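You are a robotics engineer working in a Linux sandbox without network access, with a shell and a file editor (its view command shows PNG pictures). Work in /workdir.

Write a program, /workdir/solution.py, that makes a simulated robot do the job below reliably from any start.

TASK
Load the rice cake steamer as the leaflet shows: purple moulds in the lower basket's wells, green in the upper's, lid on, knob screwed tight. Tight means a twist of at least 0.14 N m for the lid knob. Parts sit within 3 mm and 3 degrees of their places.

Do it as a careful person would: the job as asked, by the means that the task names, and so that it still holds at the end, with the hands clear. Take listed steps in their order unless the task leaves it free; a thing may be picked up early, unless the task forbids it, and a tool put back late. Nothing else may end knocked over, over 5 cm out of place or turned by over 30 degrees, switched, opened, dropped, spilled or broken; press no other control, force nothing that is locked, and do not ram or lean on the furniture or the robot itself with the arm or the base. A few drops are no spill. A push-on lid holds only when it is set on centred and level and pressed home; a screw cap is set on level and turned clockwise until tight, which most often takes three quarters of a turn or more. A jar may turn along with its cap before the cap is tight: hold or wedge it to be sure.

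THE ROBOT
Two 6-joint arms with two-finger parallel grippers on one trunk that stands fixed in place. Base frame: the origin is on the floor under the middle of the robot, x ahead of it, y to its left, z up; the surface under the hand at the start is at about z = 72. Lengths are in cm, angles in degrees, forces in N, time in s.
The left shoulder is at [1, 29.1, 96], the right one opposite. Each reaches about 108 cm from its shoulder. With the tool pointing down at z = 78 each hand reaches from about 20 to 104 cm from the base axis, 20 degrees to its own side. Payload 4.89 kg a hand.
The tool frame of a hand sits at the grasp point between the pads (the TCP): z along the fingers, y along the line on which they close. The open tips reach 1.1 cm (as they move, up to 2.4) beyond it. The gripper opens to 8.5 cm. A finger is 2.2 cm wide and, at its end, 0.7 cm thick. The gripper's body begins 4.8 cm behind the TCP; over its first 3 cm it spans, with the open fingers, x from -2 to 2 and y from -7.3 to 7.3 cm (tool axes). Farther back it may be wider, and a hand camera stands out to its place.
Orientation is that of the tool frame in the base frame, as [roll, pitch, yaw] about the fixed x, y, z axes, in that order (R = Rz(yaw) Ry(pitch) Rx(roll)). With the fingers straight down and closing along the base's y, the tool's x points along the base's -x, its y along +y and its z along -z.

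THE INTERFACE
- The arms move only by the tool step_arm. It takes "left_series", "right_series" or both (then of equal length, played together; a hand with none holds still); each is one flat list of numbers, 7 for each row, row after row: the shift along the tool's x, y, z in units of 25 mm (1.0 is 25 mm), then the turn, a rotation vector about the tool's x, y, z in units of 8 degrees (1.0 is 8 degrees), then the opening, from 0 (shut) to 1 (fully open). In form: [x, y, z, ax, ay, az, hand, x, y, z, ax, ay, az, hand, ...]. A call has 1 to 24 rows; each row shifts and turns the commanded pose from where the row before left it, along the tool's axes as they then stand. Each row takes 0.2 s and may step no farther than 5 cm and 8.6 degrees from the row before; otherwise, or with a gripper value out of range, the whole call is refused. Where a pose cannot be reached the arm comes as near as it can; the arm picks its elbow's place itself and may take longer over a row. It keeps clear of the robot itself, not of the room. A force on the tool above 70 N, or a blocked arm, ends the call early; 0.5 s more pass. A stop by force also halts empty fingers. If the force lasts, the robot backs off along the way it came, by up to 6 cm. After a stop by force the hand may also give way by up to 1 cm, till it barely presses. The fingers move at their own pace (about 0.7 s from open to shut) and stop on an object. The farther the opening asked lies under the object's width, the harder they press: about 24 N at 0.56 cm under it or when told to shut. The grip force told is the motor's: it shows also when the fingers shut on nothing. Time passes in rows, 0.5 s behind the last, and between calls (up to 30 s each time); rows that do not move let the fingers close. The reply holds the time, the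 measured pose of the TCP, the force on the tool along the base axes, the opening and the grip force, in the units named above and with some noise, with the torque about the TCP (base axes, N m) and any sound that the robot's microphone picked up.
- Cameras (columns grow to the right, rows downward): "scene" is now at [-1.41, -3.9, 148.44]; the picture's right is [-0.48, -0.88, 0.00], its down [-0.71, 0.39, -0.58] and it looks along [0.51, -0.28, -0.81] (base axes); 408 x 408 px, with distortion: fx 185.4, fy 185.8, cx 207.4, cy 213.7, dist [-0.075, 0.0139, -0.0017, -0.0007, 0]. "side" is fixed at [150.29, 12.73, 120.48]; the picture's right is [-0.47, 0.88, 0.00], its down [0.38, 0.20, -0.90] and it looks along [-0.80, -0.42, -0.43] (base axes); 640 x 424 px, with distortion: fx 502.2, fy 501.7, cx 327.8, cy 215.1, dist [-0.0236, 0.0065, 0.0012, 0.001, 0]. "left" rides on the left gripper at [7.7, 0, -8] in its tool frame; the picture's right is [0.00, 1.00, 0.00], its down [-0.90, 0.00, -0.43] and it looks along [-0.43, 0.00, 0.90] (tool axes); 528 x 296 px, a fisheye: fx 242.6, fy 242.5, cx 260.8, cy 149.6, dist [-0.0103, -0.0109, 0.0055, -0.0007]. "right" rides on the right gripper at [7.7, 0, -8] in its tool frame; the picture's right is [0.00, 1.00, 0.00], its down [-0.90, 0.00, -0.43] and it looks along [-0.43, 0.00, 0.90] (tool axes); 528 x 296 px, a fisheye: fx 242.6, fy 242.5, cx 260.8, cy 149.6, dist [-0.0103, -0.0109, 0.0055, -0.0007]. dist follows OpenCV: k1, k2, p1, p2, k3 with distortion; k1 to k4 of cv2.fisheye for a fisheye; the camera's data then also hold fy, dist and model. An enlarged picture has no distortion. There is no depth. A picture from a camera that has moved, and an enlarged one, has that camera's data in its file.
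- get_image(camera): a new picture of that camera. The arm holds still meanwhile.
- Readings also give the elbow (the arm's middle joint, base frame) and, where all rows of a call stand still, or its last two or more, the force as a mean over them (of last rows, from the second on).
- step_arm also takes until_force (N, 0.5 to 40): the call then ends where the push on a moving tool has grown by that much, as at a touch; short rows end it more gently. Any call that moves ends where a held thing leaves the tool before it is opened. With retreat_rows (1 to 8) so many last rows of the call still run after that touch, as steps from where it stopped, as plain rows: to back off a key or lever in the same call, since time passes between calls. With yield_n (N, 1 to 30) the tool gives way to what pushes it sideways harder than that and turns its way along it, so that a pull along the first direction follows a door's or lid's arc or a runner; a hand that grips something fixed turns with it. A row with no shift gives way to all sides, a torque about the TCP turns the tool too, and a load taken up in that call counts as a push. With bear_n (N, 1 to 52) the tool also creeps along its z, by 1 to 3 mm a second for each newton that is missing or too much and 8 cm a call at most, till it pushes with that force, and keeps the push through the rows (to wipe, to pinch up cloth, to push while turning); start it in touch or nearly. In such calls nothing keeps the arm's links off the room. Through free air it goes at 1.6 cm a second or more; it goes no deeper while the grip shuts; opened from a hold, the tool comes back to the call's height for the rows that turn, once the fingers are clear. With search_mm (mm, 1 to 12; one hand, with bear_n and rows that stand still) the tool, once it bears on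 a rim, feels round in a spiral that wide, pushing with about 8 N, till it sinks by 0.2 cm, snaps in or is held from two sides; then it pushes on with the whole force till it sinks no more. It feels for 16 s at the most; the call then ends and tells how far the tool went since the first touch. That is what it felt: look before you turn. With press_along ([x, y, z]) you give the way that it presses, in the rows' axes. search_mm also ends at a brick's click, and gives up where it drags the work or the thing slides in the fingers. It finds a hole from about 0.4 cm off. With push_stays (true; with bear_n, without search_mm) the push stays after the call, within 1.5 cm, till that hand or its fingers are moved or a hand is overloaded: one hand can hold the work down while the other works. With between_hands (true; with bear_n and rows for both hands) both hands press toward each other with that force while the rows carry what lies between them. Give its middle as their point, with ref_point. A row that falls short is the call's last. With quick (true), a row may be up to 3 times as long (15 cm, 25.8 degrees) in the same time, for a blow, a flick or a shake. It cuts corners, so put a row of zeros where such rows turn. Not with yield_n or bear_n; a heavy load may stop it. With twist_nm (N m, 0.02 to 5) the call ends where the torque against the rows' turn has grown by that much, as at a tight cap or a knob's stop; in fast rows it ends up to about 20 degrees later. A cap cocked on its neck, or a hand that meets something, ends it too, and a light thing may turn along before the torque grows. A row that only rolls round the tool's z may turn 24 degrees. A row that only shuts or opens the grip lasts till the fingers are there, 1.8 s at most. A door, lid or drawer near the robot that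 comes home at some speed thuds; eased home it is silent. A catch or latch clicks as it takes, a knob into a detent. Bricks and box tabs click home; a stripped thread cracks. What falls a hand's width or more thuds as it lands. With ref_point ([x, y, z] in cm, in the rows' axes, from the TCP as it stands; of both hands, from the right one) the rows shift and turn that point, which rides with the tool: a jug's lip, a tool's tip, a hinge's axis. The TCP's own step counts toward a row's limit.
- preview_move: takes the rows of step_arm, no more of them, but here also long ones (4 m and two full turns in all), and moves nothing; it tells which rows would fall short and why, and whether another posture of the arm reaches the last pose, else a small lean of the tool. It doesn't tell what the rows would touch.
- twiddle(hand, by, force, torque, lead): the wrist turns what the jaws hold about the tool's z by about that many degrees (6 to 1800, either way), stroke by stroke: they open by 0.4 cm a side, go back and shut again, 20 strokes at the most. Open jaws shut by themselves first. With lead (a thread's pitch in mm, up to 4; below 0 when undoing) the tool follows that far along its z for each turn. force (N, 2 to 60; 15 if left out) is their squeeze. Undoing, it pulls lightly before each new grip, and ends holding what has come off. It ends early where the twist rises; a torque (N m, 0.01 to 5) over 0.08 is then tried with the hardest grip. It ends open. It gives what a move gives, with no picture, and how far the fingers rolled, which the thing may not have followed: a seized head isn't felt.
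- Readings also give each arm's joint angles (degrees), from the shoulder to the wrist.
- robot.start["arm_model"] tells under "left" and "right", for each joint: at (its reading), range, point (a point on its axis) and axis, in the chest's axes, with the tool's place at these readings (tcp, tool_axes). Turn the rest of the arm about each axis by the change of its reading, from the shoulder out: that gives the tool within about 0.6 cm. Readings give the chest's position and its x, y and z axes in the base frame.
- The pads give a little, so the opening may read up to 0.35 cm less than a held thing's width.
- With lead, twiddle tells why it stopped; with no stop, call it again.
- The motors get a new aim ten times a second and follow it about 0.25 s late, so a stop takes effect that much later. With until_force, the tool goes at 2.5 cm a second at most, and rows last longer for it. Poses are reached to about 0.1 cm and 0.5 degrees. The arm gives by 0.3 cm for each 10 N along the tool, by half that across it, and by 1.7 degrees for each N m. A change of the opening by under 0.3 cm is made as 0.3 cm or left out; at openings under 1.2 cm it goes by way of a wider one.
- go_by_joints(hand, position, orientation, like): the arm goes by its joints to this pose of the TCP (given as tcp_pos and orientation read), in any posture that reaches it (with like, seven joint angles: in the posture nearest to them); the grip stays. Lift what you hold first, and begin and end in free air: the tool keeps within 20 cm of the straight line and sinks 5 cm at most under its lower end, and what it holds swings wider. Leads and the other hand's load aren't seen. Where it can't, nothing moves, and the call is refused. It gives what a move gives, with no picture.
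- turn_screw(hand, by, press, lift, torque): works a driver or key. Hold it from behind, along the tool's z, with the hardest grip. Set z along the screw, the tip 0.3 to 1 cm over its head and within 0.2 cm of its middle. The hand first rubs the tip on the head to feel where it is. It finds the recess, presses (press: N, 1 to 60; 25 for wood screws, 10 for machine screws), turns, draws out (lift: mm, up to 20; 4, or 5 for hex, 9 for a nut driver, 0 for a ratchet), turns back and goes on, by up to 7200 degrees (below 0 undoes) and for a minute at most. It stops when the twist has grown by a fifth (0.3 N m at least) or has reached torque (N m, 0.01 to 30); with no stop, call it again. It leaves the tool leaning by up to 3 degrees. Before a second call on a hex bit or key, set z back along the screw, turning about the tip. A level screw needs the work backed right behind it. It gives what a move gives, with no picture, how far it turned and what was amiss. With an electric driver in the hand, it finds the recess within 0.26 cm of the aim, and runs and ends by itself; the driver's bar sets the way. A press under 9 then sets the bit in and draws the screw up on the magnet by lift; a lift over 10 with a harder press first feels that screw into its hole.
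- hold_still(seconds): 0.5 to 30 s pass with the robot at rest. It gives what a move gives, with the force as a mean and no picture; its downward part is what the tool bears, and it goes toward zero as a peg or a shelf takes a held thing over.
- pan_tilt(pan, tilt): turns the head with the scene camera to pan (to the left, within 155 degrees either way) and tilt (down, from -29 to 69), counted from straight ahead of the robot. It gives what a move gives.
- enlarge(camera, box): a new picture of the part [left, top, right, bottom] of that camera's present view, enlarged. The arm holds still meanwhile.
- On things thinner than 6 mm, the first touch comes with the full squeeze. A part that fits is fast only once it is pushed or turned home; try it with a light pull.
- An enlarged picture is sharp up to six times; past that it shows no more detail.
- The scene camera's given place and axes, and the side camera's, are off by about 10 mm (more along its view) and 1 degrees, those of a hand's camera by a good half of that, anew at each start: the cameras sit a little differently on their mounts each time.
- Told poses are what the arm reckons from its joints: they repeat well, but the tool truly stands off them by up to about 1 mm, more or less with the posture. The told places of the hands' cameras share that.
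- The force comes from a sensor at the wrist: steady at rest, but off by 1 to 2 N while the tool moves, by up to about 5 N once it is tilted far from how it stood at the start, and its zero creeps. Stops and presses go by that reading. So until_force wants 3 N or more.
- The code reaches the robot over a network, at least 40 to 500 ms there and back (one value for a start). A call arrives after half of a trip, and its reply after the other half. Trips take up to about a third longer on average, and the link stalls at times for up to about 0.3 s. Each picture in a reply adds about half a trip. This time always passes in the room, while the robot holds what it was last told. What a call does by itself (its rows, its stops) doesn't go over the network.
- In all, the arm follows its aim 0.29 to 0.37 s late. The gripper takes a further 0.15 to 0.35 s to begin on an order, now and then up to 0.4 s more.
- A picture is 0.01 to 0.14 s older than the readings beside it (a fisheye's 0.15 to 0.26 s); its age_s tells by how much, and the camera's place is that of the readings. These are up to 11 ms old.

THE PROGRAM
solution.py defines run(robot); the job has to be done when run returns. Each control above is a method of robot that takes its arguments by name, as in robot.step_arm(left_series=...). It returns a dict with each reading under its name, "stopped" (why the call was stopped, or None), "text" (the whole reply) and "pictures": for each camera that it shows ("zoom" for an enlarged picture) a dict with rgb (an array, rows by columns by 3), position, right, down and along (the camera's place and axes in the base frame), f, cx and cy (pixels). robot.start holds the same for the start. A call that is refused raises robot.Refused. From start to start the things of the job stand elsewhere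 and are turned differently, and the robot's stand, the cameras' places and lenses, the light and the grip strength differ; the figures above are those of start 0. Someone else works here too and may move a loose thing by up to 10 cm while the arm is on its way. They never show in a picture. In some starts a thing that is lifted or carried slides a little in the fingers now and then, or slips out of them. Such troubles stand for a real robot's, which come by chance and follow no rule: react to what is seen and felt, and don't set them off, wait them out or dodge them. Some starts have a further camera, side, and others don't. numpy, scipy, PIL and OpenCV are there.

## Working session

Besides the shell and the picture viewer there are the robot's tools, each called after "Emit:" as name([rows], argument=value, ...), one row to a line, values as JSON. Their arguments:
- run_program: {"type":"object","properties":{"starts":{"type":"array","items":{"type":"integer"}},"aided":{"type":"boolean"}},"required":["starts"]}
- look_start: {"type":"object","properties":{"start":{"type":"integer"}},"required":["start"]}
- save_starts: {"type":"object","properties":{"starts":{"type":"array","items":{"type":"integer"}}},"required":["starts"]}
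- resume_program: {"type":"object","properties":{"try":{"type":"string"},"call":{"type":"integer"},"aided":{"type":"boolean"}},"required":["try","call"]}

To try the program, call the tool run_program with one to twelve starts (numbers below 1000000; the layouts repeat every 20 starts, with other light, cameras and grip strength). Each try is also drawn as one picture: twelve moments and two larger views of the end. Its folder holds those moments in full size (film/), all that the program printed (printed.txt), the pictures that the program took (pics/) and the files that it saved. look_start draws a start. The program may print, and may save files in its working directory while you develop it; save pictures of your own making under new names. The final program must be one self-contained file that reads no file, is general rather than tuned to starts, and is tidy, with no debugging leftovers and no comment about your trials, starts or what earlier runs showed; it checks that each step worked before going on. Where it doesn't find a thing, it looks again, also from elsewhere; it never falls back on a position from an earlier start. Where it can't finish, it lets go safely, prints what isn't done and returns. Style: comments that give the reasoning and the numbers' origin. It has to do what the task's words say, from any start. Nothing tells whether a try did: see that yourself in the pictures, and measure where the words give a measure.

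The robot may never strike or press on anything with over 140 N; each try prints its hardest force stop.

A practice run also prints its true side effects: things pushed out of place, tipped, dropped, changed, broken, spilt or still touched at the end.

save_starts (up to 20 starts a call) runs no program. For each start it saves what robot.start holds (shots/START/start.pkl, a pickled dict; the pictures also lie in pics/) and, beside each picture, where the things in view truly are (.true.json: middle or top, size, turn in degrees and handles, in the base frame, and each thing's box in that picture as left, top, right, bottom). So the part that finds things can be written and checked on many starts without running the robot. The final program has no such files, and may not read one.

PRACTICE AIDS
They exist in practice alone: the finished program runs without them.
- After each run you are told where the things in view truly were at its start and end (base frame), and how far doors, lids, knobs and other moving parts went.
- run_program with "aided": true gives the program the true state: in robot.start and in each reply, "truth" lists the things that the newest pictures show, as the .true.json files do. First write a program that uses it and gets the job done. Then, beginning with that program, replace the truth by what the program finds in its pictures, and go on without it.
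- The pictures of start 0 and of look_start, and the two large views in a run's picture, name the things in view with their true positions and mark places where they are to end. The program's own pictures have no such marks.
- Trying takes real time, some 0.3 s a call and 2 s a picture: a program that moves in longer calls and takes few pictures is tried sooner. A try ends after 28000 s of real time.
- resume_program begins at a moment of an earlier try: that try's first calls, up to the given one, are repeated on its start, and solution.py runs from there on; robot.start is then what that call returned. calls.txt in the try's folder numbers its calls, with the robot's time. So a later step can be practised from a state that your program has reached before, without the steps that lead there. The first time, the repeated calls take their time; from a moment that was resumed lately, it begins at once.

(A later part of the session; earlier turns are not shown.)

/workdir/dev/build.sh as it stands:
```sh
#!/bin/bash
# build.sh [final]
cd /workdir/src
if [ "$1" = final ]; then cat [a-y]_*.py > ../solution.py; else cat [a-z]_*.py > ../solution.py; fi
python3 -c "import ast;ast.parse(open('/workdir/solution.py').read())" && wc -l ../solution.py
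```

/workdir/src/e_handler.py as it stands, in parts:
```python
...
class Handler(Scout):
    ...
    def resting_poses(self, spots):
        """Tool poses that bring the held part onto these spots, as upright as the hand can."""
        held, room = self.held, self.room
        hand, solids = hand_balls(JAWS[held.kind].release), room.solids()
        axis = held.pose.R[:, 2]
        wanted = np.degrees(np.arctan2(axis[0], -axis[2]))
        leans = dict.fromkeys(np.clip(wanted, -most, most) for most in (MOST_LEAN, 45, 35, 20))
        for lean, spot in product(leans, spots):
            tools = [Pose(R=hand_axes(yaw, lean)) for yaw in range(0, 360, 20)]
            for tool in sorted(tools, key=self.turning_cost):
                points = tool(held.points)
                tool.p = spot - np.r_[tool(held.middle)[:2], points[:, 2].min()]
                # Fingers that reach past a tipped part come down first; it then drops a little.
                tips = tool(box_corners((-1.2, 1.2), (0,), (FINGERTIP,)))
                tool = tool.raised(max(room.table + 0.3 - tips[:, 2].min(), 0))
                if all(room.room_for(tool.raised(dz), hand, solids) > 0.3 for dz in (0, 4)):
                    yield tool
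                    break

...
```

```bash
cd /workdir && cat src/b_vision.py
```

```text
# ---------------------------------------------------------------------------------------------
# Pictures

CAMERA_PLACE = np.array([7.7, 0.0, -8.0])       # in the tool frame, from the robot's description


def hand_blocks(opening):
    """Hulls round the pads and links of both fingers, in the tool frame, 2 mm too large."""
    y = opening / 2
    tip = 2.55 if opening < 6 else 1.9      # the fingers draw back as they open wide
    knuckle = box_corners((-1.5, 1.5), (y + 0.2, y + 2.0), (tip - 3.7,))
    elbow = box_corners((-2.1, 2.1), (0.6 * y, 0.6 * y + 4.0), (tip - 7.0,))
    blocks = [box_corners((-1.3, 1.3), (y - 0.15, y + 0.95), (tip - 2.2, tip)),
              box_corners((-1.3, 1.3), (y - 0.15, y + 1.6), (tip - 4.1, tip - 1.9)),
              np.vstack([knuckle, elbow]),
              np.vstack([elbow, box_corners((-2.1, 2.1), (0.5, 5.0), (-8.0,))])]
    return blocks + [block * (1, -1, 1) for block in blocks]


def camera_pose(picture):
    axes = np.column_stack([picture['right'], picture['down'], picture['along']])
    return Pose(picture['position'], Rotation.from_matrix(axes).as_matrix())


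class View:
    """An enlarged (pinhole) picture of the hand camera, with the cues that the fits work on."""

    def __init__(self, picture, tool, opening, mount):
        self.told, self.tool = camera_pose(picture), tool
        self.focal, self.centre = picture['f'], np.array([picture['cx'], picture['cy']])
        self.remount(mount)
        # The 6 grey levels added keep the grain of deep shadows out of the ratios.
        r, g, b = cv2.split(cv2.GaussianBlur(picture['rgb'].astype(np.float32), (0, 0), 0.7) + 6)
        red, light = np.log(2 * r / (g + b)), np.log((r + g + b) / 3)
        # Ratios hold in light and shade. The table has red = 0.5; steel, paper and black parts
        # have 0; the colour cast of a camera moves these by up to 0.1.
        purple = (np.log(b / g) > 0.13) & (np.log(r / g) > 0.05) & (b > 0.8 * r)
        green = (np.log(g / b) > 0.2) & (np.log(g / r) > 0.03)
        grey = (red < 0.26) & ~purple & ~green
        self.cues = {'light': light, 'is thing': grey | purple | green, 'is grey': grey,
                     'is purple': purple, 'is green': green, 'black': -red - 0.5 * light}
        # Edges are found on sums of the channels, which blur evenly to both sides. Each colour's
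        # batter is paler than its mould, most of all in the channel that the mould swallows.
        edges = {'steel': (g + b) / 2 - 0.55 * r, 'purple': b - g, 'green': g - r,
                 'purple batter': g - 0.6 * b, 'green batter': r - 0.6 * g,
                 'purple wall': b - g - 0.6 * r, 'green wall': g - 1.6 * r}
        self.cues.update({name: cue / 60 for name, cue in edges.items()})
        self.cues = {name: np.float32(cue) for name, cue in self.cues.items()}
        self.hidden = np.zeros(r.shape, np.uint8)
        for block in hand_blocks(opening):
            self.hide(tool(block))

    def remount(self, mount):
        """Apply the mount's error: a small pose in the tool frame that acts on the camera."""
        self.camera = self.tool * mount * self.tool.inverse() * self.told

    def hide(self, points, margin=0.0):
        """Leave out of all fits what lies behind the hull of these points."""
        points = (points[:, None] + margin * np.vstack([np.eye(3), -np.eye(3)])).reshape(-1, 3)
        outline = cv2.convexHull(np.int32(np.clip(self.pixels(points), -1e4, 1e4)))
        cv2.fillConvexPoly(self.hidden, outline, 1)

    def reveal(self, cue, least, points):
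        """Within the hull of some points, take back in what exceeds a level of a cue."""
        inside = np.zeros_like(self.hidden)
        cv2.fillConvexPoly(inside, cv2.convexHull(np.int32(self.pixels(points))), 1)
        self.hidden[(inside > 0) & (self.cues[cue] > least)] = 0

    def pixels(self, points):
        q = (points - self.camera.p) @ self.camera.R
        return self.focal * q[..., :2] / np.maximum(q[..., 2:], 0.1) + self.centre

    def trace_back(self, pixels, pose, height):
        """Where these pixels' rays meet the plane at a height in a pose's frame, in that frame."""
        eye = pose.inverse() * self.camera
        rays = np.insert((pixels - self.centre) / self.focal, 2, 1.0, axis=-1) @ eye.R.T
        return eye.p + rays * (height - eye.p[2]) / rays[..., 2:]

    def sample(self, cue, points):
        """A cue at a 2-D array of points; NaN where they are hidden or out of the picture."""
        uv = self.pixels(points).astype(np.float32)
        values = cv2.remap(self.cues[cue], uv, None, cv2.INTER_LINEAR,
                           borderMode=cv2.BORDER_REPLICATE)
        values[cv2.remap(self.hidden, uv, None, cv2.INTER_NEAREST, borderValue=1) > 0] = np.nan
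        return values


def square_grid(half, step, height=0.0):
    """Points on a level square about the origin; rows run along y and columns along x."""
    ticks = np.arange(-half, half + step / 2, step)
    x, y = np.meshgrid(ticks, ticks)
    return np.stack([x, y, np.full_like(x, height)], axis=-1)


def mean_under(image, kernel):
    """The mean of an image with NaNs under a kernel at each place, and the share that counted."""
    kernel = np.float32(kernel) / kernel.sum()
    total, share = (cv2.filter2D(np.float32(a), -1, kernel, borderType=cv2.BORDER_CONSTANT)
                    for a in (np.nan_to_num(image), np.isfinite(image)))
    return total / np.maximum(share, 1e-3), share


def peaks(score, least, width):
    """Row and column indices of the local maxima above `least`."""
    score = np.float32(score)
    return np.nonzero((score > least) & (score == cv2.dilate(score, np.ones((width, width)))))


# The ways in which a fit may move a pose, as rows of (shift, turn) of a size to be expected.
ON_LEVEL = np.diag([5.0, 5.0, 0, 0, 0, 0])[:2]
ANY_HEIGHT = np.diag([5.0, 5.0, 5.0, 0, 0, 0])[:3]
LOOSE = np.diag([5.0, 5.0, 5.0, 20.0, 20.0, 0])[:5]
DOWNWARD = np.diag([0.02, 0.02, 1.0, 0, 0, 0])[:3]
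KNOB_BLACK = -2.05


def adjust(pose, misfit, freedom, noise):
    """The pose near this one at which misfit(pose) is least; outliers count for little."""
    x = least_squares(lambda x: np.r_[misfit(pose.nudged(x @ freedom)) / noise, x],
                      np.zeros(len(freedom)), loss='cauchy', max_nfev=25).x
    return pose.nudged(x @ freedom)


def find_edge(view, edge, pose, reach):
    """Pixels of the sharpest step within `reach` of an edge, and how many places were tried."""
    outward = heading(np.arange(0, 360, 5.0))
    points = edge.radius * outward + edge.height * UP
    sight = pose.inverse()(view.camera.p) - points
    shown = np.ones(len(points), bool)
    for side, circles in ((-1, edge.inside), (1, edge.outside)):
        for radius, height in circles:
            passing = span(points + sight * (height - edge.height) / sight[:, 2:])
            shown &= side * (passing - radius) > -0.01
    steps = np.linspace(-reach, reach, 41)
    # Over a wide reach, a highlight on steel would be a sharper step than the rim.
    cue = 'is grey' if edge.cue == 'steel' and reach > 0.6 else edge.cue
    profiles = view.sample(cue, pose(points[:, None] + outward[:, None] * steps[:, None]))
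    shown &= np.isfinite(profiles).all(axis=1)
    profiles = edge.sign * profiles[shown]
    slope = gaussian_filter1d(profiles, 2.0, axis=1, order=1, mode='nearest')
    k = slope[:, 1:-1].argmax(axis=1) + 1
    before, at, after = (slope[np.arange(len(k)), k + i] for i in (-1, 0, 1))
    between = np.clip((after - before) / (2 * (2 * at - before - after) + 1e-9), -1, 1)
    found = points[shown] + outward[shown] * (steps[k] + between * reach / 20)[:, None]
    return view.pixels(pose(found[at > 0.005])), shown.sum()


def fit_edges(views, kind, pose, freedom=ON_LEVEL, reach=0.7):
    """Fit a round part's edges in some views. Gives its pose and the share of edge that agrees."""
    pixel = max(np.linalg.norm(view.camera.p - pose.p) / view.focal for view in views)
    # The knob's lobes stand 0.07 cm off its mean circle.
    noise = max(0.5 * pixel, 0.06 if kind == 'knob' else 0.025)
    for window in np.geomspace(reach, max(0.17, 2.5 * pixel), 4):
        found = [(view, edge, *find_edge(view, edge, pose, window))
                 for view in views for edge in EDGES[kind]]

        def misfit(trial):
            return np.concatenate([span(view.trace_back(pixels, trial, edge.height)) - edge.radius
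                                   for view, edge, pixels, _ in found])

        if len(misfit(pose)) < 15:
            return pose, 0.0
        pose = adjust(pose, misfit, freedom, max(noise, window / 6))
    # Less than half of a circle in view counts as disagreeing.
    tried = max(sum(entry[3] for entry in found), 36)
    return pose, np.sum(np.abs(misfit(pose)) < 2 * noise) / tried


def dark_dots(view, pose):
    """Pixels of the round dark dots of a steam hole's size (0.3 cm) about a basket's floor."""
    step = 0.05
    grid = square_grid(10.0, step, FLOOR)
    patch = view.sample('light', pose(grid))
    shown = cv2.erode(np.uint8(np.isfinite(patch)), np.ones((11, 11))) > 0
    patch = np.nan_to_num(patch)
    dots = cv2.GaussianBlur(patch, (0, 0), 0.24 / step) - cv2.GaussianBlur(patch, (0, 0), 0.1 / step)
    at = peaks(dots * shown, 0.02, 9)
    dy, dx = np.gradient(dots)
    dyy, dxy, dxx = np.gradient(dy, axis=0)[at], np.gradient(dy, axis=1)[at], np.gradient(dx, axis=1)[at]
    det = dxx * dyy - dxy ** 2
    round_ones = det > 0.18 * (dxx + dyy) ** 2      # 0.25 for a circle, 0 along a line
    shift = np.column_stack([dxy * dy[at] - dyy * dx[at], dxy * dx[at] - dxx * dy[at], 0 * det])
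    points = grid[at][round_ones] + step * shift[round_ones] / det[round_ones, None]
    return view.pixels(pose(points))


def lock_grid(dots):
    """The yaw, scale and shift that bring most steam holes onto these dots of the floor's plane.

    The dots' Fourier peaks give the scale, and the yaw up to the grid's 60 degrees. The five
    gaps at the wells break that symmetry, so a vote among the six yaws settles it.
    """
    yaws, scales = np.arange(0, 60, 1.0), np.arange(0.92, 1.08, 0.01)
    phases = heading(yaws[:, None] + (30, 90, 150)) @ dots.T * 2 * np.pi / ROW_PITCH
    strength = np.array([np.abs(np.exp(1j * phases / s).sum(axis=-1)).sum(axis=-1) for s in scales])
    i, j = np.unravel_index(strength.argmax(), strength.shape)
    choices = []
    for yaw in yaws[j] + 60 * np.arange(6):
        shifts = (dots[:, None] - scales[i] * HOLES @ turn(yaw * UP).T).reshape(-1, 3)[:, :2]
        shifts = shifts[span(shifts) < 3.0]
        if len(shifts):
            votes = cKDTree(shifts).query_ball_point(shifts, 0.2, return_length=True)
            choices.append((votes.max(), yaw, shifts[votes.argmax()]))
    _, yaw, shift = max(choices, key=lambda choice: choice[0], default=(0, 0.0, np.zeros(2)))
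    return yaw, scales[i], np.r_[shift, 0]


def fit_holes(view, pose, freedom=ON_LEVEL):
    """Fit a basket by its steam holes, from a pose within 3 cm and of any yaw.

    Gives the pose, the holes that were found (basket frame) and their pixels. Chance alone
    matches some 10 of them; a plain view shows over 100.
    """
    freedom = np.vstack([freedom, np.r_[0, 0, 0, 20 * UP]])
    tree = cKDTree(HOLES)
    for _ in range(2):      # again, since the vote is surer once height and tilt are right
        pixels = dark_dots(view, pose)
        if len(pixels) < 20:
            return pose, HOLES[:0], pixels[:0]
        yaw, scale, shift = lock_grid(view.trace_back(pixels, pose, FLOOR))
        pose = pose * upright(shift, yaw)
        if freedom[:, 2].any():      # a grid that looks too large is nearer than was thought
            pose.p += (view.camera.p - pose(FLOOR * UP)) * (1 - 1 / scale)
        for gate in (0.3, 0.2, 0.1):
            gap, index = tree.query(view.trace_back(pixels, pose, FLOOR))
            holes, seen = HOLES[index[gap < gate]], pixels[gap < gate]
            if len(holes) < 10:
                return pose, holes, seen
            pose = adjust(pose, lambda trial: (view.trace_back(seen, trial, FLOOR) - holes).ravel(),
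                          freedom, gate / 3)
    return pose, holes, seen


def fit_mount(sightings, basket):
    """Find the camera mount's error from one basket's holes, seen with the hand turned many ways.

    sightings holds (view, holes, pixels). Gives the mount, the basket's pose and the misfit of
    the worst view (cm).
    """
    # The mount is off by about 0.6 cm and 0.6 degrees; the table's height is known to 0.5 cm.
    spread = np.array([0.6, 0.6, 0.6, 0.6, 0.6, 0.6, 5.0, 5.0, 0.5, 10.0])
    camera = Pose(CAMERA_PLACE)

    def unpack(x):
        x = x * spread
        mount = camera * Pose().nudged(x[:6]) * camera.inverse()
        return mount, upright(np.r_[basket.p[:2], TABLE_GUESS] + x[6:9], basket.yaw + x[9])

    def misfits(x):
        mount, pose = unpack(x)
        for view, _, _ in sightings:
            view.remount(mount)
        return [view.trace_back(pixels, pose, FLOOR) - holes for view, holes, pixels in sightings]

    # The holes of one view share the arm's own error (0.05 cm), so they count as about ten.
    x = least_squares(lambda x: np.concatenate([m.ravel() / 0.05 * (10 / len(m)) ** 0.5
                                                for m in misfits(x)] + [x]), np.zeros(10)).x
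    return *unpack(x), max(np.median(span(m)) for m in misfits(x))


FAMILY = {kind: f'is {kind}' if kind in COLOURS else 'is grey' for kind in PROFILE}
COMPASS = heading(np.arange(0, 360, 15))[:, :2]


def find_patches(view, kind, distance):
    """Outlines (pixels) of the patches of a part's colour and about its size at this distance."""
    scale = view.focal / distance
    mask = np.uint8((view.cues[FAMILY[kind]] > 0) & (view.hidden == 0))
    # Specks and slivers are dropped; gaps from highlights are closed.
    size = int(scale * (1.0 if kind in LARGE else 0.35)) | 1
    kernel = cv2.getStructuringElement(cv2.MORPH_ELLIPSE, (size, size))
    mask = cv2.morphologyEx(cv2.morphologyEx(mask, cv2.MORPH_CLOSE, np.ones((3, 3))),
                            cv2.MORPH_OPEN, kernel)
    outlines, _ = cv2.findContours(mask, cv2.RETR_EXTERNAL, cv2.CHAIN_APPROX_NONE)
    whole = np.pi * (RADIUS[kind] * scale) ** 2
    return [line[:, 0] for line in outlines if 0.15 < cv2.contourArea(line) / whole < 2.5]


def fit_outlines(sightings, kind, middle, table):
    """The pose of a part that may lie any way up, from its outlines in some views; and the misfit.

    What is compared is how far outline and model reach in each of 24 directions of the picture.
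    Where an outline ends at something hidden, the model may reach farther.
    """
    points, targets = hull(kind), []
    for view, outline in sightings:
        reach = outline @ COMPASS.T
        beyond = np.int32(outline[reach.argmax(axis=0)] + 4 * COMPASS) + 5
        cut = np.pad(view.hidden, 5, constant_values=1)[beyond[:, 1], beyond[:, 0]] > 0
        targets.append((view, reach.max(axis=0), cut))

    def misfit(pose):
        placed, gaps = pose(points), []
        for view, reach, cut in targets:
            gap = (view.pixels(placed) @ COMPASS.T).max(axis=0) - reach
            gap *= np.linalg.norm(view.camera.p - pose.p) / view.focal
            gaps.append(np.where(cut, np.minimum(gap, 0), gap))
        return np.concatenate(gaps + [[min(placed[:, 2].min() - table, 0)] * 10])

    freedom = np.diag([10.0, 10.0, 10.0, 90.0, 90.0, 90.0])
    noise = RADIUS[kind] / 25
    tilt = 30 if kind in LARGE else 80
    fits = []
    for tip in (0 * UP, (180, 0, 0), *(tilt * heading(np.arange(0, 360, 60)))):
        for yaw in (0, 60, 120) if kind in PANS else (0,):
            axes = turn(tip) @ turn(yaw * UP)
            pose = Pose(middle - axes[:, 2] * HEIGHT[kind] / 2, axes)
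            for coarse in (8, 1):
                pose = adjust(pose, misfit, freedom, coarse * noise)
            fits.append((pose, np.mean(np.minimum(np.abs(misfit(pose)) / noise, 4))))
    return min(fits, key=lambda fit: fit[1])


def handle_yaw(views, pot):
    """The yaw of the line through a pot's handles (within 180 degrees), or None.

    A point belongs to a handle if no view shows the table behind it, at the height of the
    handle's top or of its underside. That carves out the handle's true width from any side.
    """
    angles = np.arange(0, 360, 0.25)
    top = HEIGHT['pot'] - HANDLE_DROP
    rings = np.array([[pot.p + radius * heading(angles) + height * UP for radius in (9.7, 9.85, 10.0)]
                      for height in (top - 0.1, top - HANDLE_THICKNESS + 0.1)])
    grey = np.array([view.sample('is grey', ring).mean(axis=0) for view in views for ring in rings])
    solid = np.fmin.reduce(grey, axis=0)
    half = np.degrees(np.arcsin(HANDLE_WIDTH / 2 / 9.85))
    off = np.abs(wrap(2 * (angles[:720, None] - angles))) / 2
    pattern = np.where(off < half, 1.0, np.where(off < 2 * half, -1.0, 0.0))
    score = pattern @ np.nan_to_num(solid - 0.5) / np.abs(pattern).sum(axis=1) * 2
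    best = angles[score.argmax()]
    if score.max() < 0.6:
        return None
    near = score > score.max() - 0.03       # the middle of the peak, which is flat on top
    return best + np.mean(wrap(2 * (angles[:720][near] - best))) / 2


def ground_grid(view, height, step):
    """A level grid at a height, over what a view shows well: out to 50 degrees from plumb."""
    drop = view.camera.p[2] - height
    return square_grid(round(1.2 * drop), step) + np.r_[view.camera.p[:2], height]


def round_spots(view, cue, height, radius, moat, step, least):
    """Middles of the discs of a cue at a height, around which the cue is absent over `moat`."""
    grid = ground_grid(view, height, step)
    image = view.sample(cue, grid)
    distance = span(square_grid(np.ceil(moat[1] / step) * step, step))
    inner, inner_shown = mean_under(image, (distance < radius) & (distance > 0.6 * radius - 1))
    outer, outer_shown = mean_under(image, (distance > moat[0]) & (distance < moat[1]))
    score = (inner - outer) * (inner_shown > 0.7) * (outer_shown > 0.6) * (inner > 0.8)
    spots = []
    at = peaks(cv2.GaussianBlur(score, (0, 0), 1.5), least, 5)
    for spot in grid[at][np.argsort(-score[at])]:
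        if all(span(spot - other) > 1.5 * radius for other in spots):
            spots.append(spot)
    return spots


def find_discs(view, rim_height):
    """Middles of the rims of pans or lids at about this height, each with its edge's support."""
    found = []
    rim = EDGES['pot'][0].height * UP
    for spot in round_spots(view, 'is thing', rim_height, 8.3, (8.8, 9.6), 0.3, 0.4):
        pose, support = fit_edges([view], 'pot', Pose(spot - rim), ANY_HEIGHT, 1.2)
        if support > 0.6 and abs(pose(rim)[2] - rim_height) < 2.0:
            found.append((pose(rim), support))
    return found


def detect(view, table):
    """All the upright parts that a view shows on the table. Plumb sightings weigh most."""
    found = []

    def keep(kind, place, support, yaw=0.0):
        slant = span(place - view.camera.p) / (view.camera.p[2] - table)
        found.append(Part(kind, upright(np.r_[place[:2], table], yaw), support / (1 + slant ** 2)))

    # How near its rim looks tells the flat lid from a pan; steam holes tell a basket from the pot.
    for place, support in find_discs(view, table + EDGES['lid'][0].height):
        keep('lid', place, support)
    for place, support in find_discs(view, table + 5.0):
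        basket, holes, _ = fit_holes(view, Pose(place - EDGES['basket'][0].height * UP), ANY_HEIGHT)
        if len(holes) >= 30:
            keep('basket', basket.p, support + len(holes) / 100, basket.yaw)
        else:
            keep('pot', place, support)
    # A mould or the knob is a spot of its colour and size with none of that colour around it.
    for kind, cue in (('purple', 'is purple'), ('green', 'is green'), ('knob', 'is grey')):
        radius, height = RADIUS[kind], HEIGHT[kind] - 0.4
        moat = (radius + 0.5, radius + 1.2)
        for spot in round_spots(view, cue, table + height, radius - 0.3, moat, 0.2, 0.7):
            pose, support = fit_edges([view], kind, Pose(spot - height * UP))
            if support > (0.6 if kind == 'knob' else 0.3):
                keep(kind, pose.p, support)
    return found


def find_leaflet(views, pot):
    """The middle of the leaflet's foot edge, with x along it and y toward the pot; or None.

    On the table's plane, that edge is where the table gives way to paper in every view, over
    just the leaflet's width. It faces the pot.
    """
    step = 0.4
    along, across = np.moveaxis(square_grid(24.0, step)[..., :2], -1, 0)
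    front = (np.abs(along) < LEAFLET_WIDTH / 2) & (across > 0.3) & (across < 2.0)
    sheet = (np.abs(along) < LEAFLET_WIDTH / 2) & (across < -0.3) & (across > -3.0)
    ends = (np.abs(along) > LEAFLET_WIDTH / 2 + 0.5) & (np.abs(across + 0.7) < 1.0)
    grid = square_grid(56.0, step)
    paper = np.fmin.reduce([view.sample('is grey', grid + pot.p) for view in views], axis=0)
    paper[span(grid) < PAN_RADIUS + 1] = np.nan
    middle = (len(grid) - 1) / 2
    best, best_score = None, 0.6
    for yaw in np.arange(0, 360, 2.0):
        spin = cv2.getRotationMatrix2D((middle, middle), yaw, 1.0)
        image = cv2.warpAffine(paper, spin, paper.shape, flags=cv2.INTER_NEAREST, borderValue=np.nan)
        (inner, shown), (before, _), (beside, _) = (mean_under(image, k) for k in (sheet, front, ends))
        score = (inner * shown - before - 0.3 * beside) * (grid[..., 1] < 0) * (span(grid) < 30)
        if score.max() > best_score:
            best_score = score.max()
            best = upright(pot.p, yaw) * Pose(grid.reshape(-1, 3)[score.argmax()])
    return best
```

```bash
cd /workdir && cat dev/t14.py dev/off.py
```

```text
from off import *
L=load('019_start1')
for l in L:
    if l['n']==106:
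        v=view(l);k,p,R,_=[q for q in l['parts'] if q[0]=='lid'][0];r=fit_edges([v],'lid',Pose(p,R),reach=1.5);print(r[0].p,r[1])
class R: start=pickle.load(open(f'../shots/1/start.pkl','rb'))
J=Job(R);room=J.room;l=L[22];room.leaflet=upright([72,-44.2,72],0)
for k,p,Rm,st in l['parts']: (room.stack if st else room.loose).append(Part(k,Pose(p,Rm)))
room.ground = cv2.convexHull(np.float32(np.vstack([part.points[:, :2] for part in room.loose + room.stack])))[:, 0]
m=J.find('green');t=time.time();g=J.choose_grip(m);print(time.time()-t);room.loose.remove(m);J.held=Part('green',g.inverse());J.held_width=3.8
J.arm.aim=(m.pose*g).raised(4.5);seat=J.spin_for(Pose(J.top().pose(WELLS[0])),6);t=time.time()
w=room.route(J.arm.aim,(seat*g).raised(6.3),J.hand(),J.held.pose);print(time.time()-t,J.arm.aim.p,[p.p.round(1).tolist() for p in w])
for lean in (12,-40,80,-130):
    J.held=Part('green',Pose([0,0,1],hand_axes(0,lean)).inverse());t=time.time();tool=next(J.resting_poses(list(room.free_spots(1.95,4.5))[:120:4]));print(lean,(tool*J.held.pose).tilt,tool.p,time.time()-t)
import sys,glob,pickle,time
src=''.join(open(f).read() for f in sorted(glob.glob('/workdir/src/[a-y]_*.py')))
open('/workdir/dev/_all.py','w').write(src)
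from _all import *
np.set_printoptions(precision=2,suppress=True,linewidth=170)
KIND={'steamer pot':'pot','steamer basket':'basket','steamer lid':'lid','lid knob':'knob','purple cake mould':'purple','green cake mould':'green','steamer leaflet':'leaflet'}
def views(f,mount=Pose()):
    log=pickle.load(open(f,'rb'))
    return [View(l['pic'],Pose(l['p'],l['R']),l['w'],mount) for l in log],log
def truth(log):
    T={}
    for l in log:
        for t in l['truth'] or []:
            if t['name'] in KIND: T[(KIND[t['name']],tuple(t['centre']))]=(KIND[t['name']],np.r_[t['centre'][:2],t['foot_top_z'][0]],t['yaw'])
    return list(T.values())
def near(T,kind,p):
    c=[t for t in T if t[0]==kind]
    return min(c,key=lambda t:span(t[1]-p)) if c else None
def draw(v,rgb,kind=None,pose=None,holes=None,gain=1.3):
    im=cv2.convertScaleAbs(rgb,alpha=gain);e=cv2.morphologyEx(v.hidden,cv2.MORPH_GRADIENT,np.ones((2,2)))>0;im[e]=(0,120,255)
    if kind:
        for ed in EDGES[kind]:
            px,n=find_edge(v,ed,pose,.2)
            for q in px: cv2.circle(im,tuple(np.int32(q*16)),24,(255,255,0),-1,cv2.LINE_AA,4)
            P=v.pixels(pose(ed.radius*heading(np.arange(0,360,3.))+ed.height*UP));cv2.polylines(im,[np.int32(P*16)],True,(255,0,0),1,cv2.LINE_AA,4)
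    if holes is not None:
        for q in holes: cv2.circle(im,tuple(np.int32(q*16)),40,(0,255,255),1,cv2.LINE_AA,4)
    return im
def sheet(ims,cols,name='../m.png',w=480):
    ims=[cv2.resize(i,(w,w),interpolation=cv2.INTER_AREA) for i in ims];ims+=[ims[0]*0]*(-len(ims)%cols)
    cv2.imwrite(name,np.vstack([np.hstack(ims[i:i+cols]) for i in range(0,len(ims),cols)])[:,:,::-1])
def load(run):
    d=f'/workdir/runs/{run}';log=pickle.load(open(d+'/log.pkl','rb'));files=sorted(glob.glob(d+'/pics/*_zoom.png'))[-len(log):]
    for l,f in zip(log,files): l['file']=f
    return log
def view(l):
    l['pic']['rgb']=cv2.imread(l['file'])[:,:,::-1].copy();return View(l['pic'],Pose(l['p'],l['R']),l['w'],Pose(*l['mount']))
```

```bash
cd /workdir && sed -i 's/wanted = np.degrees(np.arctan2(axis\[0\], -axis\[2\]))/wanted = np.degrees(np.arctan2(-axis[0], -axis[2]))/' src/e_handler.py && cd dev && python3 t14.py && cd .. && dev/build.sh
```

```text
[109.27 -19.84  72.05] 0.6458333333333334
0.03195786476135254
0.10698080062866211 [ 78.02 -19.18  80.5 ] [[78.0, -19.2, 83.3], [77.2, -21.7, 86.1], [76.3, -24.3, 88.9], [75.5, -26.9, 88.9], [74.6, -29.5, 87.5], [73.8, -32.0, 87.5], [72.9, -34.6, 87.5], [72.1, -37.2, 87.4]]
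12 3.513392838957808e-16 [ 35.48 -23.17  74.9 ] 0.009649991989135742
-40 1.812182302849319e-15 [ 35.48 -23.17  74.91] 0.00947427749633789
80 34.99999999999999 [ 35.44 -22.95  74.85] 0.21058917045593262
-130 75.0 [ 35.12 -23.04  74.66] 0.01356816291809082
1832 ../solution.py
```

Emit:
run_program(starts=[2,3,7,10], aided=true)

```text
start 2: the program ran to its end; ended at 677 s after 374 calls; force stops 0; side effects: none; picture: runs/020_start2/film.png
truly, at the start (base frame, cm): steamer pot middle [72.0, -32.7, 74.7], turned -180.0 degrees; steamer basket middle [96.6, -34.9, 74.4], turned 146.0 degrees; purple cake mould middle [78.3, -17.5, 73.4], turned 80.0 degrees; purple cake mould middle [84.6, -17.4, 73.4], turned 78.0 degrees; purple cake mould middle [96.2, -11.1, 73.4], turned -146.0 degrees; purple cake mould middle [70.5, -18.5, 73.4], turned -167.0 degrees; purple cake mould middle [86.1, -10.3, 73.4], turned -97.0 degrees; steamer basket middle [48.5, -35.9, 74.4], turned -142.0 degrees; green cake mould middle [53.5, -15.7, 73.4], turned 17.0 degrees; green cake mould middle [63.1, -11.9, 73.4], turned -48.0 degrees; green cake mould middle [34.1, -18.0, 73.4], turned -13.0 degrees; green cake mould middle [33.1, -54.5, 73.4], turned -32.0 degrees; green cake mould middle [70.4, -11.6, 73.4], turned -17.0 degrees; steamer lid middle [109.2, -17.6, 73.9], turned 178.0 degrees; lid knob middle [30.9, -25.0, 73.4], turned 139.0 degrees; steamer leaflet middle [72.0, -53.8, 85.3], turned -180.0 degrees
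truly, at the end (base frame, cm): steamer pot middle [72.0, -32.7, 74.7], turned -180.0 degrees; steamer basket middle [72.0, -32.6, 79.1], turned -180.0 degrees; purple cake mould middle [69.2, -28.8, 78.5], turned -20.0 degrees; purple cake mould middle [76.4, -34.0, 78.5], turned 89.0 degrees; purple cake mould middle [74.7, -28.8, 78.5], turned 54.0 degrees; purple cake mould middle [67.7, -34.0, 78.5], turned -97.0 degrees; purple cake mould middle [72.0, -37.2, 78.5], turned -123.0 degrees; steamer basket middle [71.9, -32.6, 83.2], turned 180.0 degrees; green cake mould middle [74.7, -28.8, 82.6], turned 77.0 degrees; green cake mould middle [76.4, -34.0, 82.6], turned -128.0 degrees; green cake mould middle [69.3, -28.9, 82.6], turned -113.0 degrees; green cake mould middle [67.6, -34.0, 82.6], turned 28.0 degrees; green cake mould middle [72.0, -37.2, 82.6], turned 33.0 degrees; steamer lid middle [72.0, -32.6, 86.8], turned -175.0 degrees; lid knob middle [30.9, -25.0, 73.4], turned 139.0 degrees; steamer leaflet middle [72.0, -53.8, 85.3], turned -180.0 degrees
Trying again: the lid slipped from the fingers.
Trying again: the lid is not where it was.
Trying again: the lid is not where it was.
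Trying again: the lid is not where it was.
Trying again: the lid is not where it was.
Stopped: the lid is not where it was. Not done: the lid, the knob.

start 3: the program ran to its end; ended at 742 s after 399 calls; force stops 1, the hardest at 84 N; side effects: none; picture: runs/020_start3/film.png
truly, at the start (base frame, cm): steamer pot middle [72.0, -32.7, 74.7], turned -180.0 degrees; steamer basket middle [95.2, -35.9, 74.4], turned 142.0 degrees; purple cake mould middle [87.8, -12.6, 73.4], turned -118.0 degrees; purple cake mould middle [90.0, -18.9, 73.4], turned 180.0 degrees; purple cake mould middle [59.0, -11.8, 73.4], turned -173.0 degrees; purple cake mould middle [67.1, -11.7, 73.4], turned 172.0 degrees; purple cake mould middle [72.7, -19.3, 73.4], turned 172.0 degrees; steamer basket middle [47.7, -35.5, 74.4], turned -147.0 degrees; green cake mould middle [39.3, -13.9, 73.4], turned 130.0 degrees; green cake mould middle [55.1, -18.2, 73.4], turned -47.0 degrees; green cake mould middle [30.0, -22.8, 73.4], turned -15.0 degrees; green cake mould middle [30.7, -33.1, 73.4], turned 175.0 degrees; green cake mould middle [74.7, -11.4, 73.4], turned 165.0 degrees; steamer lid middle [108.7, -17.7, 73.9], turned 178.0 degrees; lid knob middle [45.8, -14.9, 73.4], turned -131.0 degrees; steamer leaflet middle [77.7, -54.7, 85.3], turned -180.0 degrees
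truly, at the end (base frame, cm): steamer pot middle [71.9, -32.8, 74.7], turned -180.0 degrees; steamer basket middle [71.9, -32.9, 79.1], turned -179.0 degrees; purple cake mould middle [69.1, -29.1, 78.5], turned -59.0 degrees; purple cake mould middle [74.5, -29.0, 78.5], turned 124.0 degrees; purple cake mould middle [76.4, -34.2, 78.5], turned 77.0 degrees; purple cake mould middle [72.0, -37.4, 78.5], turned 155.0 degrees; purple cake mould middle [67.6, -34.3, 78.5], turned 93.0 degrees; steamer basket middle [71.8, -33.0, 83.2], turned -179.0 degrees; green cake mould middle [74.4, -29.2, 82.6], turned -160.0 degrees; green cake mould middle [76.2, -34.4, 82.6], turned 23.0 degrees; green cake mould middle [69.0, -29.2, 82.6], turned 45.0 degrees; green cake mould middle [67.4, -34.4, 82.6], turned -134.0 degrees; green cake mould middle [71.8, -37.6, 82.6], turned 89.0 degrees; steamer lid middle [80.7, -23.9, 80.2], turned 157.0 degrees; lid knob middle [82.4, -22.2, 81.4], turned 89.0 degrees; steamer leaflet middle [77.7, -54.7, 85.3], turned -180.0 degrees
Trying again: the lid was not felt where it was seen.
Trying again: the stud was not felt under the knob.
Trying again: the knob slipped from the fingers.
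Trying again: the pot was not found again.
Trying again: the pot was not found again.
Trying again: the pot was not found again.
Stopped: the pot was not found again. Not done: the knob.

start 7: the program ran to its end; ended at 601 s after 324 calls; force stops 0; side effects: rs knob is still touched; picture: runs/020_start7/film.png
truly, at the start (base frame, cm): steamer pot middle [72.0, -32.7, 74.7], turned -180.0 degrees; steamer basket middle [96.6, -35.6, 74.4], turned 148.0 degrees; purple cake mould middle [86.2, -18.1, 73.4], turned 166.0 degrees; purple cake mould middle [76.0, -11.1, 73.4], turned -61.0 degrees; purple cake mould middle [67.5, -13.6, 73.4], turned -123.0 degrees; purple cake mould middle [76.4, -19.9, 73.4], turned -121.0 degrees; purple cake mould middle [57.6, -15.9, 73.4], turned -132.0 degrees; steamer basket middle [48.5, -35.9, 74.4], turned -142.0 degrees; green cake mould middle [36.6, -10.4, 73.4], turned -49.0 degrees; green cake mould middle [30.5, -42.1, 73.4], turned -156.0 degrees; green cake mould middle [43.7, -14.2, 73.4], turned -117.0 degrees; green cake mould middle [29.1, -10.6, 73.4], turned -126.0 degrees; green cake mould middle [49.9, -13.0, 73.4], turned 177.0 degrees; steamer lid middle [105.6, -18.5, 73.9], turned -180.0 degrees; lid knob middle [29.9, -34.4, 73.4], turned 0.0 degrees; steamer leaflet middle [72.0, -53.8, 85.3], turned -180.0 degrees
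truly, at the end (base frame, cm): steamer pot middle [72.0, -32.7, 74.7], turned 180.0 degrees; steamer basket middle [72.0, -32.7, 79.1], turned -179.0 degrees; purple cake mould middle [74.7, -28.9, 78.5], turned 166.0 degrees; purple cake mould middle [69.2, -29.0, 78.5], turned 6.0 degrees; purple cake mould middle [67.7, -34.2, 78.5], turned -145.0 degrees; purple cake mould middle [72.0, -37.3, 78.5], turned -110.0 degrees; purple cake mould middle [76.5, -34.1, 78.5], turned 128.0 degrees; steamer basket middle [71.9, -32.6, 83.2], turned 180.0 degrees; green cake mould middle [74.7, -28.8, 82.6], turned -47.0 degrees; green cake mould middle [67.4, -34.0, 82.6], turned -127.0 degrees; green cake mould middle [76.3, -34.1, 82.6], turned 132.0 degrees; green cake mould middle [69.2, -28.8, 82.6], turned -67.0 degrees; green cake mould middle [71.9, -37.2, 82.6], turned 127.0 degrees; steamer lid middle [72.0, -32.7, 103.5], turned 169.0 degrees; lid knob middle [72.0, -32.7, 106.0], turned 85.0 degrees; steamer leaflet middle [72.0, -53.8, 85.3], turned -180.0 degrees
Trying again: the fingers missed the green mould.
Stopped: row 1 steps farther than a row can; nothing moved. Not done: the knob.

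start 10: the program ran to its end; ended at 561 s after 311 calls; force stops 0; side effects: rs knob is still touched; picture: runs/020_start10/film.png
truly, at the start (base frame, cm): steamer pot middle [72.0, -32.7, 74.7], turned -180.0 degrees; steamer basket middle [99.5, -35.1, 74.4], turned 154.0 degrees; purple cake mould middle [86.6, -19.2, 73.4], turned 89.0 degrees; purple cake mould middle [93.1, -12.6, 73.4], turned 155.0 degrees; purple cake mould middle [80.9, -13.0, 73.4], turned 165.0 degrees; purple cake mould middle [50.5, -15.4, 73.4], turned 40.0 degrees; purple cake mould middle [67.7, -17.4, 73.4], turned 165.0 degrees; steamer basket middle [48.3, -33.4, 74.4], turned -147.0 degrees; green cake mould middle [29.5, -24.9, 73.4], turned 88.0 degrees; green cake mould middle [42.0, -13.0, 73.4], turned 107.0 degrees; green cake mould middle [61.2, -15.6, 73.4], turned -155.0 degrees; green cake mould middle [32.4, -13.1, 73.4], turned 147.0 degrees; green cake mould middle [63.8, -9.4, 73.4], turned -3.0 degrees; steamer lid middle [107.2, -19.7, 73.9], turned -180.0 degrees; lid knob middle [30.8, -45.2, 73.4], turned -169.0 degrees; steamer leaflet middle [72.0, -53.8, 85.3], turned -180.0 degrees
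truly, at the end (base frame, cm): steamer pot middle [72.0, -32.7, 74.7], turned 180.0 degrees; steamer basket middle [72.1, -32.5, 79.1], turned 180.0 degrees; purple cake mould middle [74.8, -28.8, 78.5], turned 158.0 degrees; purple cake mould middle [76.5, -33.9, 78.5], turned 150.0 degrees; purple cake mould middle [69.4, -28.7, 78.5], turned -155.0 degrees; purple cake mould middle [72.1, -37.2, 78.5], turned 20.0 degrees; purple cake mould middle [67.6, -33.9, 78.5], turned -156.0 degrees; steamer basket middle [72.1, -32.6, 83.2], turned 179.0 degrees; green cake mould middle [67.8, -33.9, 82.6], turned 138.0 degrees; green cake mould middle [75.0, -28.9, 82.6], turned 167.0 degrees; green cake mould middle [76.6, -34.1, 82.6], turned -86.0 degrees; green cake mould middle [69.5, -28.8, 82.6], turned 46.0 degrees; green cake mould middle [72.1, -37.2, 82.6], turned -24.0 degrees; steamer lid middle [72.2, -32.6, 103.5], turned 175.0 degrees; lid knob middle [72.2, -32.6, 106.0], turned -77.0 degrees; steamer leaflet middle [72.0, -53.8, 85.3], turned -180.0 degrees
Stopped: row 1 steps farther than a row can; nothing moved. Not done: the knob.
```

```bash
cd /workdir && for s in 2 3; do echo == $s; cut -c1-200 runs/020_start$s/notes.txt | grep -v "refit basket" | tail -42; done
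```

```text
== 2
[211 t404] refit lid err [0.02 0.08 0.12] tilt 0.0/0
[216 t414] picked lid [109.22 -17.52  72.07] err [0.02 0.08 0.12] tilt 0.0/0 [-3.15 -0.    4.48] 44.1 0.57
[220 t422] lowered -0.01 [ 0.07  0.01 -0.01] [1.4 0.1 0.7]
[230 t438] tracked lid [ 99.92 -18.64  74.03] -> [(array([ 99.73, -18.74,  74.02]), 'err [-0.17 -0.04  0.12] tilt 0.0/0', np.float64(0.27))]
[239 t454] picked basket [ 48.44 -35.87  72.07] err [-0.06  0.03  0.07] tilt 0.0/0 yaw -0.3 [ 0.03 -8.3   4.28] 0.1 0.36
[241 t457] held basket True [-0.06 -8.27  4.45] 0.5 err [-0.05  0.07 -0.02] tilt 0.6/1 yaw 0.1
[244 t464] lowered -0.06 [-0.02  0.03 -0.06] [ 1.3  0.  -1.2]
[255 t481] picked green [ 70.37 -11.53  72.07] err [-0.03  0.07  0.07] tilt 0.0/0 [-0.01  0.    4.01] 0.1 3.81
[258 t484] held green True [0.03 0.04 4.09] 0.1 err [-0.02 -0.06 -0.01] tilt 0.4/0
[261 t492] lowered -0.08 [ 0.06  0.02 -0.08] [ 1.1 -0.1  1.2]
[270 t507] picked green [ 63.02 -11.91  72.07] err [-0.08 -0.01  0.07] tilt 0.0/0 [-0.05  0.    3.98] 0.2 3.75
[273 t510] held green True [0.07 0.07 3.99] 0.2 err [-0.09  0.03  0.07] tilt 0.2/0
[276 t518] lowered -0.03 [ 0.04  0.03 -0.03] [ 1.4 -0.1  1.1]
[285 t533] picked green [ 53.46 -15.66  72.07] err [-0.04  0.04  0.07] tilt 0.0/0 [0.04 0.   3.95] 0.3 3.81
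[288 t536] held green True [0.05 0.02 3.99] 0.3 err [-0.07  0.02  0.03] tilt 0.3/0
[291 t544] lowered -0.07 [ 0.03  0.02 -0.07] [ 1.3 -0.3  0.9]
[300 t560] picked green [ 34.04 -17.99  72.07] err [-0.06  0.01  0.07] tilt 0.0/0 [0.06 0.   4.03] 0.2 3.81
[303 t564] held green True [0.13 0.05 4.09] 0.2 err [ 0.01  0.11 -0.02] tilt 0.1/0
[306 t572] lowered -0.06 [ 0.01  0.01 -0.06] [1.3 0.  1.3]
[315 t588] picked green [ 33.05 -54.43  72.07] err [-0.05  0.07  0.07] tilt 0.0/0 [-0.29 -0.    4.  ] 6.0 3.75
[318 t592] held green True [-0.3   0.05  4.1 ] 6.0 err [ 0.01  0.05 -0.05] tilt 0.2/0
[321 t600] lowered -0.09 [ 0.04 -0.01 -0.09] [ 1.  -0.5  1.3]
[333 t618] refit lid err [-0.02  0.02  0.12] tilt 0.0/0
[338 t627] picked lid [ 99.88 -18.68  72.07] err [-0.02  0.02  0.12] tilt 0.0/0 [-1.88  0.    5.17] 15.8 0.57
[340 t631] held lid True [-2.14  0.03  5.86] 15.3 err [-0.03 -0.06  0.08] tilt 0.5/1
[343 t635] STOP stopped in row 6 (right hand): the held thing left the tool; the commanded pose  [] [72.26, -32.23, 91.89] 0.0
[343 t635] PRINT Trying again: the lid slipped from the fingers.
[347 t641] tracked lid [ 71.95 -32.64  87.62] -> [(array([ 72.04, -32.59,  87.27]), 'err [0.04 0.01 0.47] tilt 0.0/0', -1)]
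[349 t643] refit lid None
[349 t643] PRINT Trying again: the lid is not where it was.
[353 t648] tracked lid [ 72.04 -32.59  87.27] -> [(array([ 72.02, -32.62,  87.27]), 'err [ 0.02 -0.02  0.47] tilt 0.0/0', -1)]
[355 t651] refit lid None
[355 t651] PRINT Trying again: the lid is not where it was.
[359 t656] tracked lid [ 72.02 -32.62  87.27] -> [(array([ 72.03, -32.61,  87.27]), 'err [ 0.03 -0.01  0.47] tilt 0.0/0', -1)]
[361 t659] refit lid None
[361 t659] PRINT Trying again: the lid is not where it was.
[365 t664] tracked lid [ 72.03 -32.61  87.27] -> [(array([ 72.01, -32.64,  87.27]), 'err [ 0.01 -0.04  0.47] tilt 0.0/0', -1)]
[367 t666] refit lid None
[367 t666] PRINT Trying again: the lid is not where it was.
[371 t672] tracked lid [ 72.01 -32.64  87.27] -> [(array([ 71.99, -32.61,  87.27]), 'err [-0.01 -0.01  0.47] tilt 0.0/0', -1)]
[373 t674] refit lid None
[373 t674] PRINT Stopped: the lid is not where it was. Not done: the lid, the knob.
== 3
[269 t496] held green True [0.8  0.06 3.93] 12.2 err [ 0.05  0.02 -0.09] tilt 0.2/0
[272 t504] lowered -0.06 [-0.01  0.   -0.06] [ 0.5 -0.2  0.7]
[285 t524] refit lid err [-0.04  0.11  0.04] tilt 0.0/0
[287 t530] PRINT Trying again: the lid was not felt where it was seen.
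[297 t544] tracked lid [100.06 -18.69  73.94] -> [(array([ 95.9 , -26.74,  73.94]), 'err [-0.2   0.16  0.04] tilt 0.0/0', np.float64(0.29))]
[301 t551] refit lid err [-0.04  0.08  0.04] tilt 0.0/0
[306 t560] picked lid [ 96.06 -26.82  71.99] err [-0.04  0.08  0.04] tilt 0.0/0 [0.03 0.   5.31] 0.2 0.56
[308 t563] held lid True [0.03 0.02 5.37] 0.2 err [ 0.02  0.02 -0.02] tilt 0.3/0
[311 t570] lowered -0.0 [ 0.05  0.03 -0.  ] [ 0.3 -0.1  0.4]
[315 t574] refit lid err [-0.04  0.06  0.04] tilt 0.0/0
[317 t575] refit lid err [-0.02  0.07  0.04] tilt 0.0/0
[324 t588] picked knob [ 45.81 -14.82  71.99] err [ 0.01  0.08 -0.06] tilt 0.0/0 [0.   0.   3.61] 0.0 3.24
[327 t596] held knob True [0.07 0.06 3.59] 0.0 err [-0.02 -0.07  0.03] tilt 0.4/0
[330 t601] lowered None [-0.   -0.05 -0.67] [-0.6  0.   0.1]
[330 t601] PRINT Trying again: the stud was not felt under the knob.
[332 t606] STOP stopped in row 12 (right hand): the force on the tool passed its limit at 84 N ( [] [82.89, -21.49, 84.43] 1.6
[332 t606] PRINT Trying again: the knob slipped from the fingers.
[346 t627] tracked knob [ 82.96 -21.6   82.19] -> [(array([ 76.91, -28.95,  88.08]), 'err [-5.49 -6.75  6.68] tilt 81.7/64', np.float64(1.84))]
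[348 t629] refit lid None
[351 t638] refit lid None
[353 t642] refit lid None
[355 t647] refit lid None
[358 t655] refit lid None
[358 t655] PRINT Trying again: the pot was not found again.
[362 t660] refit lid None
[364 t665] refit lid None
[366 t669] refit lid None
[369 t677] refit lid None
[371 t682] refit lid None
[371 t682] PRINT Trying again: the pot was not found again.
[375 t687] refit lid None
[377 t691] refit lid None
[380 t700] refit lid None
[382 t705] refit lid None
[384 t709] refit lid None
[384 t709] PRINT Trying again: the pot was not found again.
[388 t714] refit lid None
[391 t723] refit lid None
[393 t727] refit lid None
[395 t732] refit lid None
[398 t740] refit lid None
[398 t740] PRINT Stopped: the pot was not found again. Not done: the knob.
```

```bash
cd /workdir && for s in 7 10; do echo == $s; cut -c1-200 runs/020_start$s/notes.txt | tail -14; tail -8 runs/020_start$s/calls.txt | cut -c1-250; done
```

```text
== 7
[272 t488] refit basket err [-0.08  0.04  0.04] tilt 0.0/0 yaw 0.9
[274 t493] refit basket err [-0.07  0.06  0.04] tilt 0.0/0 yaw 0.9
[276 t495] refit basket err [-0.09  0.05  0.04] tilt 0.0/0 yaw 0.9
[278 t500] refit lid err [0.08 0.02 0.09] tilt 0.0/0
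[280 t502] refit lid err [ 0.05 -0.02  0.09] tilt 0.0/0
[285 t511] picked lid [105.65 -18.52  72.04] err [ 0.05 -0.02  0.09] tilt 0.0/0 [-2.48  0.    5.04] 27.8 0.56
[287 t515] held lid True [-2.46 -0.    5.  ] 27.6 err [ 0.03 -0.    0.11] tilt 0.2/0
[290 t521] lowered 0.05 [-0.02 -0.01  0.05] [ 0.1 -0.6  0.7]
[294 t526] refit lid err [-0.07 -0.03  0.09] tilt 0.0/0
[296 t527] refit lid err [-0.06 -0.03  0.09] tilt 0.0/0
[303 t540] picked knob [ 29.83 -34.38  72.04] err [-0.07  0.02 -0.01] tilt 0.0/0 [0.45 0.   3.58] 12.0 3.28
[306 t550] held knob True [0.64 0.02 3.4 ] 12.0 err [ 0.13 -0.15  0.17] tilt 0.2/0
[309 t555] lowered 0.07 [ 0.05 -0.01  0.07] [-0.3  0.7  0.3]
[322 t598] PRINT Stopped: row 1 steps farther than a row can; nothing moved. Not done: the knob.
316 578.9 s step_arm
317 584.5 s step_arm
318 586.3 s step_arm
319 587.5 s step_arm
320 593.1 s step_arm
321 596.4 s step_arm
322 598.4 s step_arm
323 601.3 s step_arm
== 10
[259 t454] refit basket err [0.12 0.11 0.02] tilt 0.0/0 yaw -0.4
[261 t459] refit basket err [0.13 0.07 0.02] tilt 0.0/0 yaw -0.3
[263 t461] refit basket err [0.13 0.07 0.02] tilt 0.0/0 yaw -0.3
[265 t465] refit lid err [0.19 0.22 0.07] tilt 0.0/0
[267 t466] refit lid err [0.18 0.23 0.07] tilt 0.0/0
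[272 t475] picked lid [107.38 -19.47  72.02] err [0.18 0.23 0.07] tilt 0.0/0 [-2.95  0.    4.83] 36.0 0.52
[274 t479] held lid True [-2.92  0.    4.76] 35.9 err [0.18 0.13 0.07] tilt 0.1/0
[277 t485] lowered 0.07 [ 0.11 -0.    0.07] [-0.8  1.5  0.2]
[281 t490] refit lid err [0.04 0.11 0.07] tilt 0.0/0
[283 t491] refit lid err [0.06 0.1  0.07] tilt 0.0/0
[290 t503] picked knob [ 30.9  -45.16  72.02] err [ 0.1   0.04 -0.03] tilt 0.0/0 [0.48 0.   3.61] 12.1 3.28
[293 t513] held knob True [ 0.64 -0.01  3.39] 12.1 err [ 0.16 -0.05  0.22] tilt 0.2/0
[296 t518] lowered 0.13 [ 0.05 -0.04  0.13] [-0.6  0.2  0.6]
[309 t559] PRINT Stopped: row 1 steps farther than a row can; nothing moved. Not done: the knob.
303 540.4 s step_arm
304 545.9 s step_arm
305 547.4 s step_arm
306 548.5 s step_arm
307 554.0 s step_arm
308 557.1 s step_arm
309 558.6 s step_arm
310 561.4 s step_arm
```

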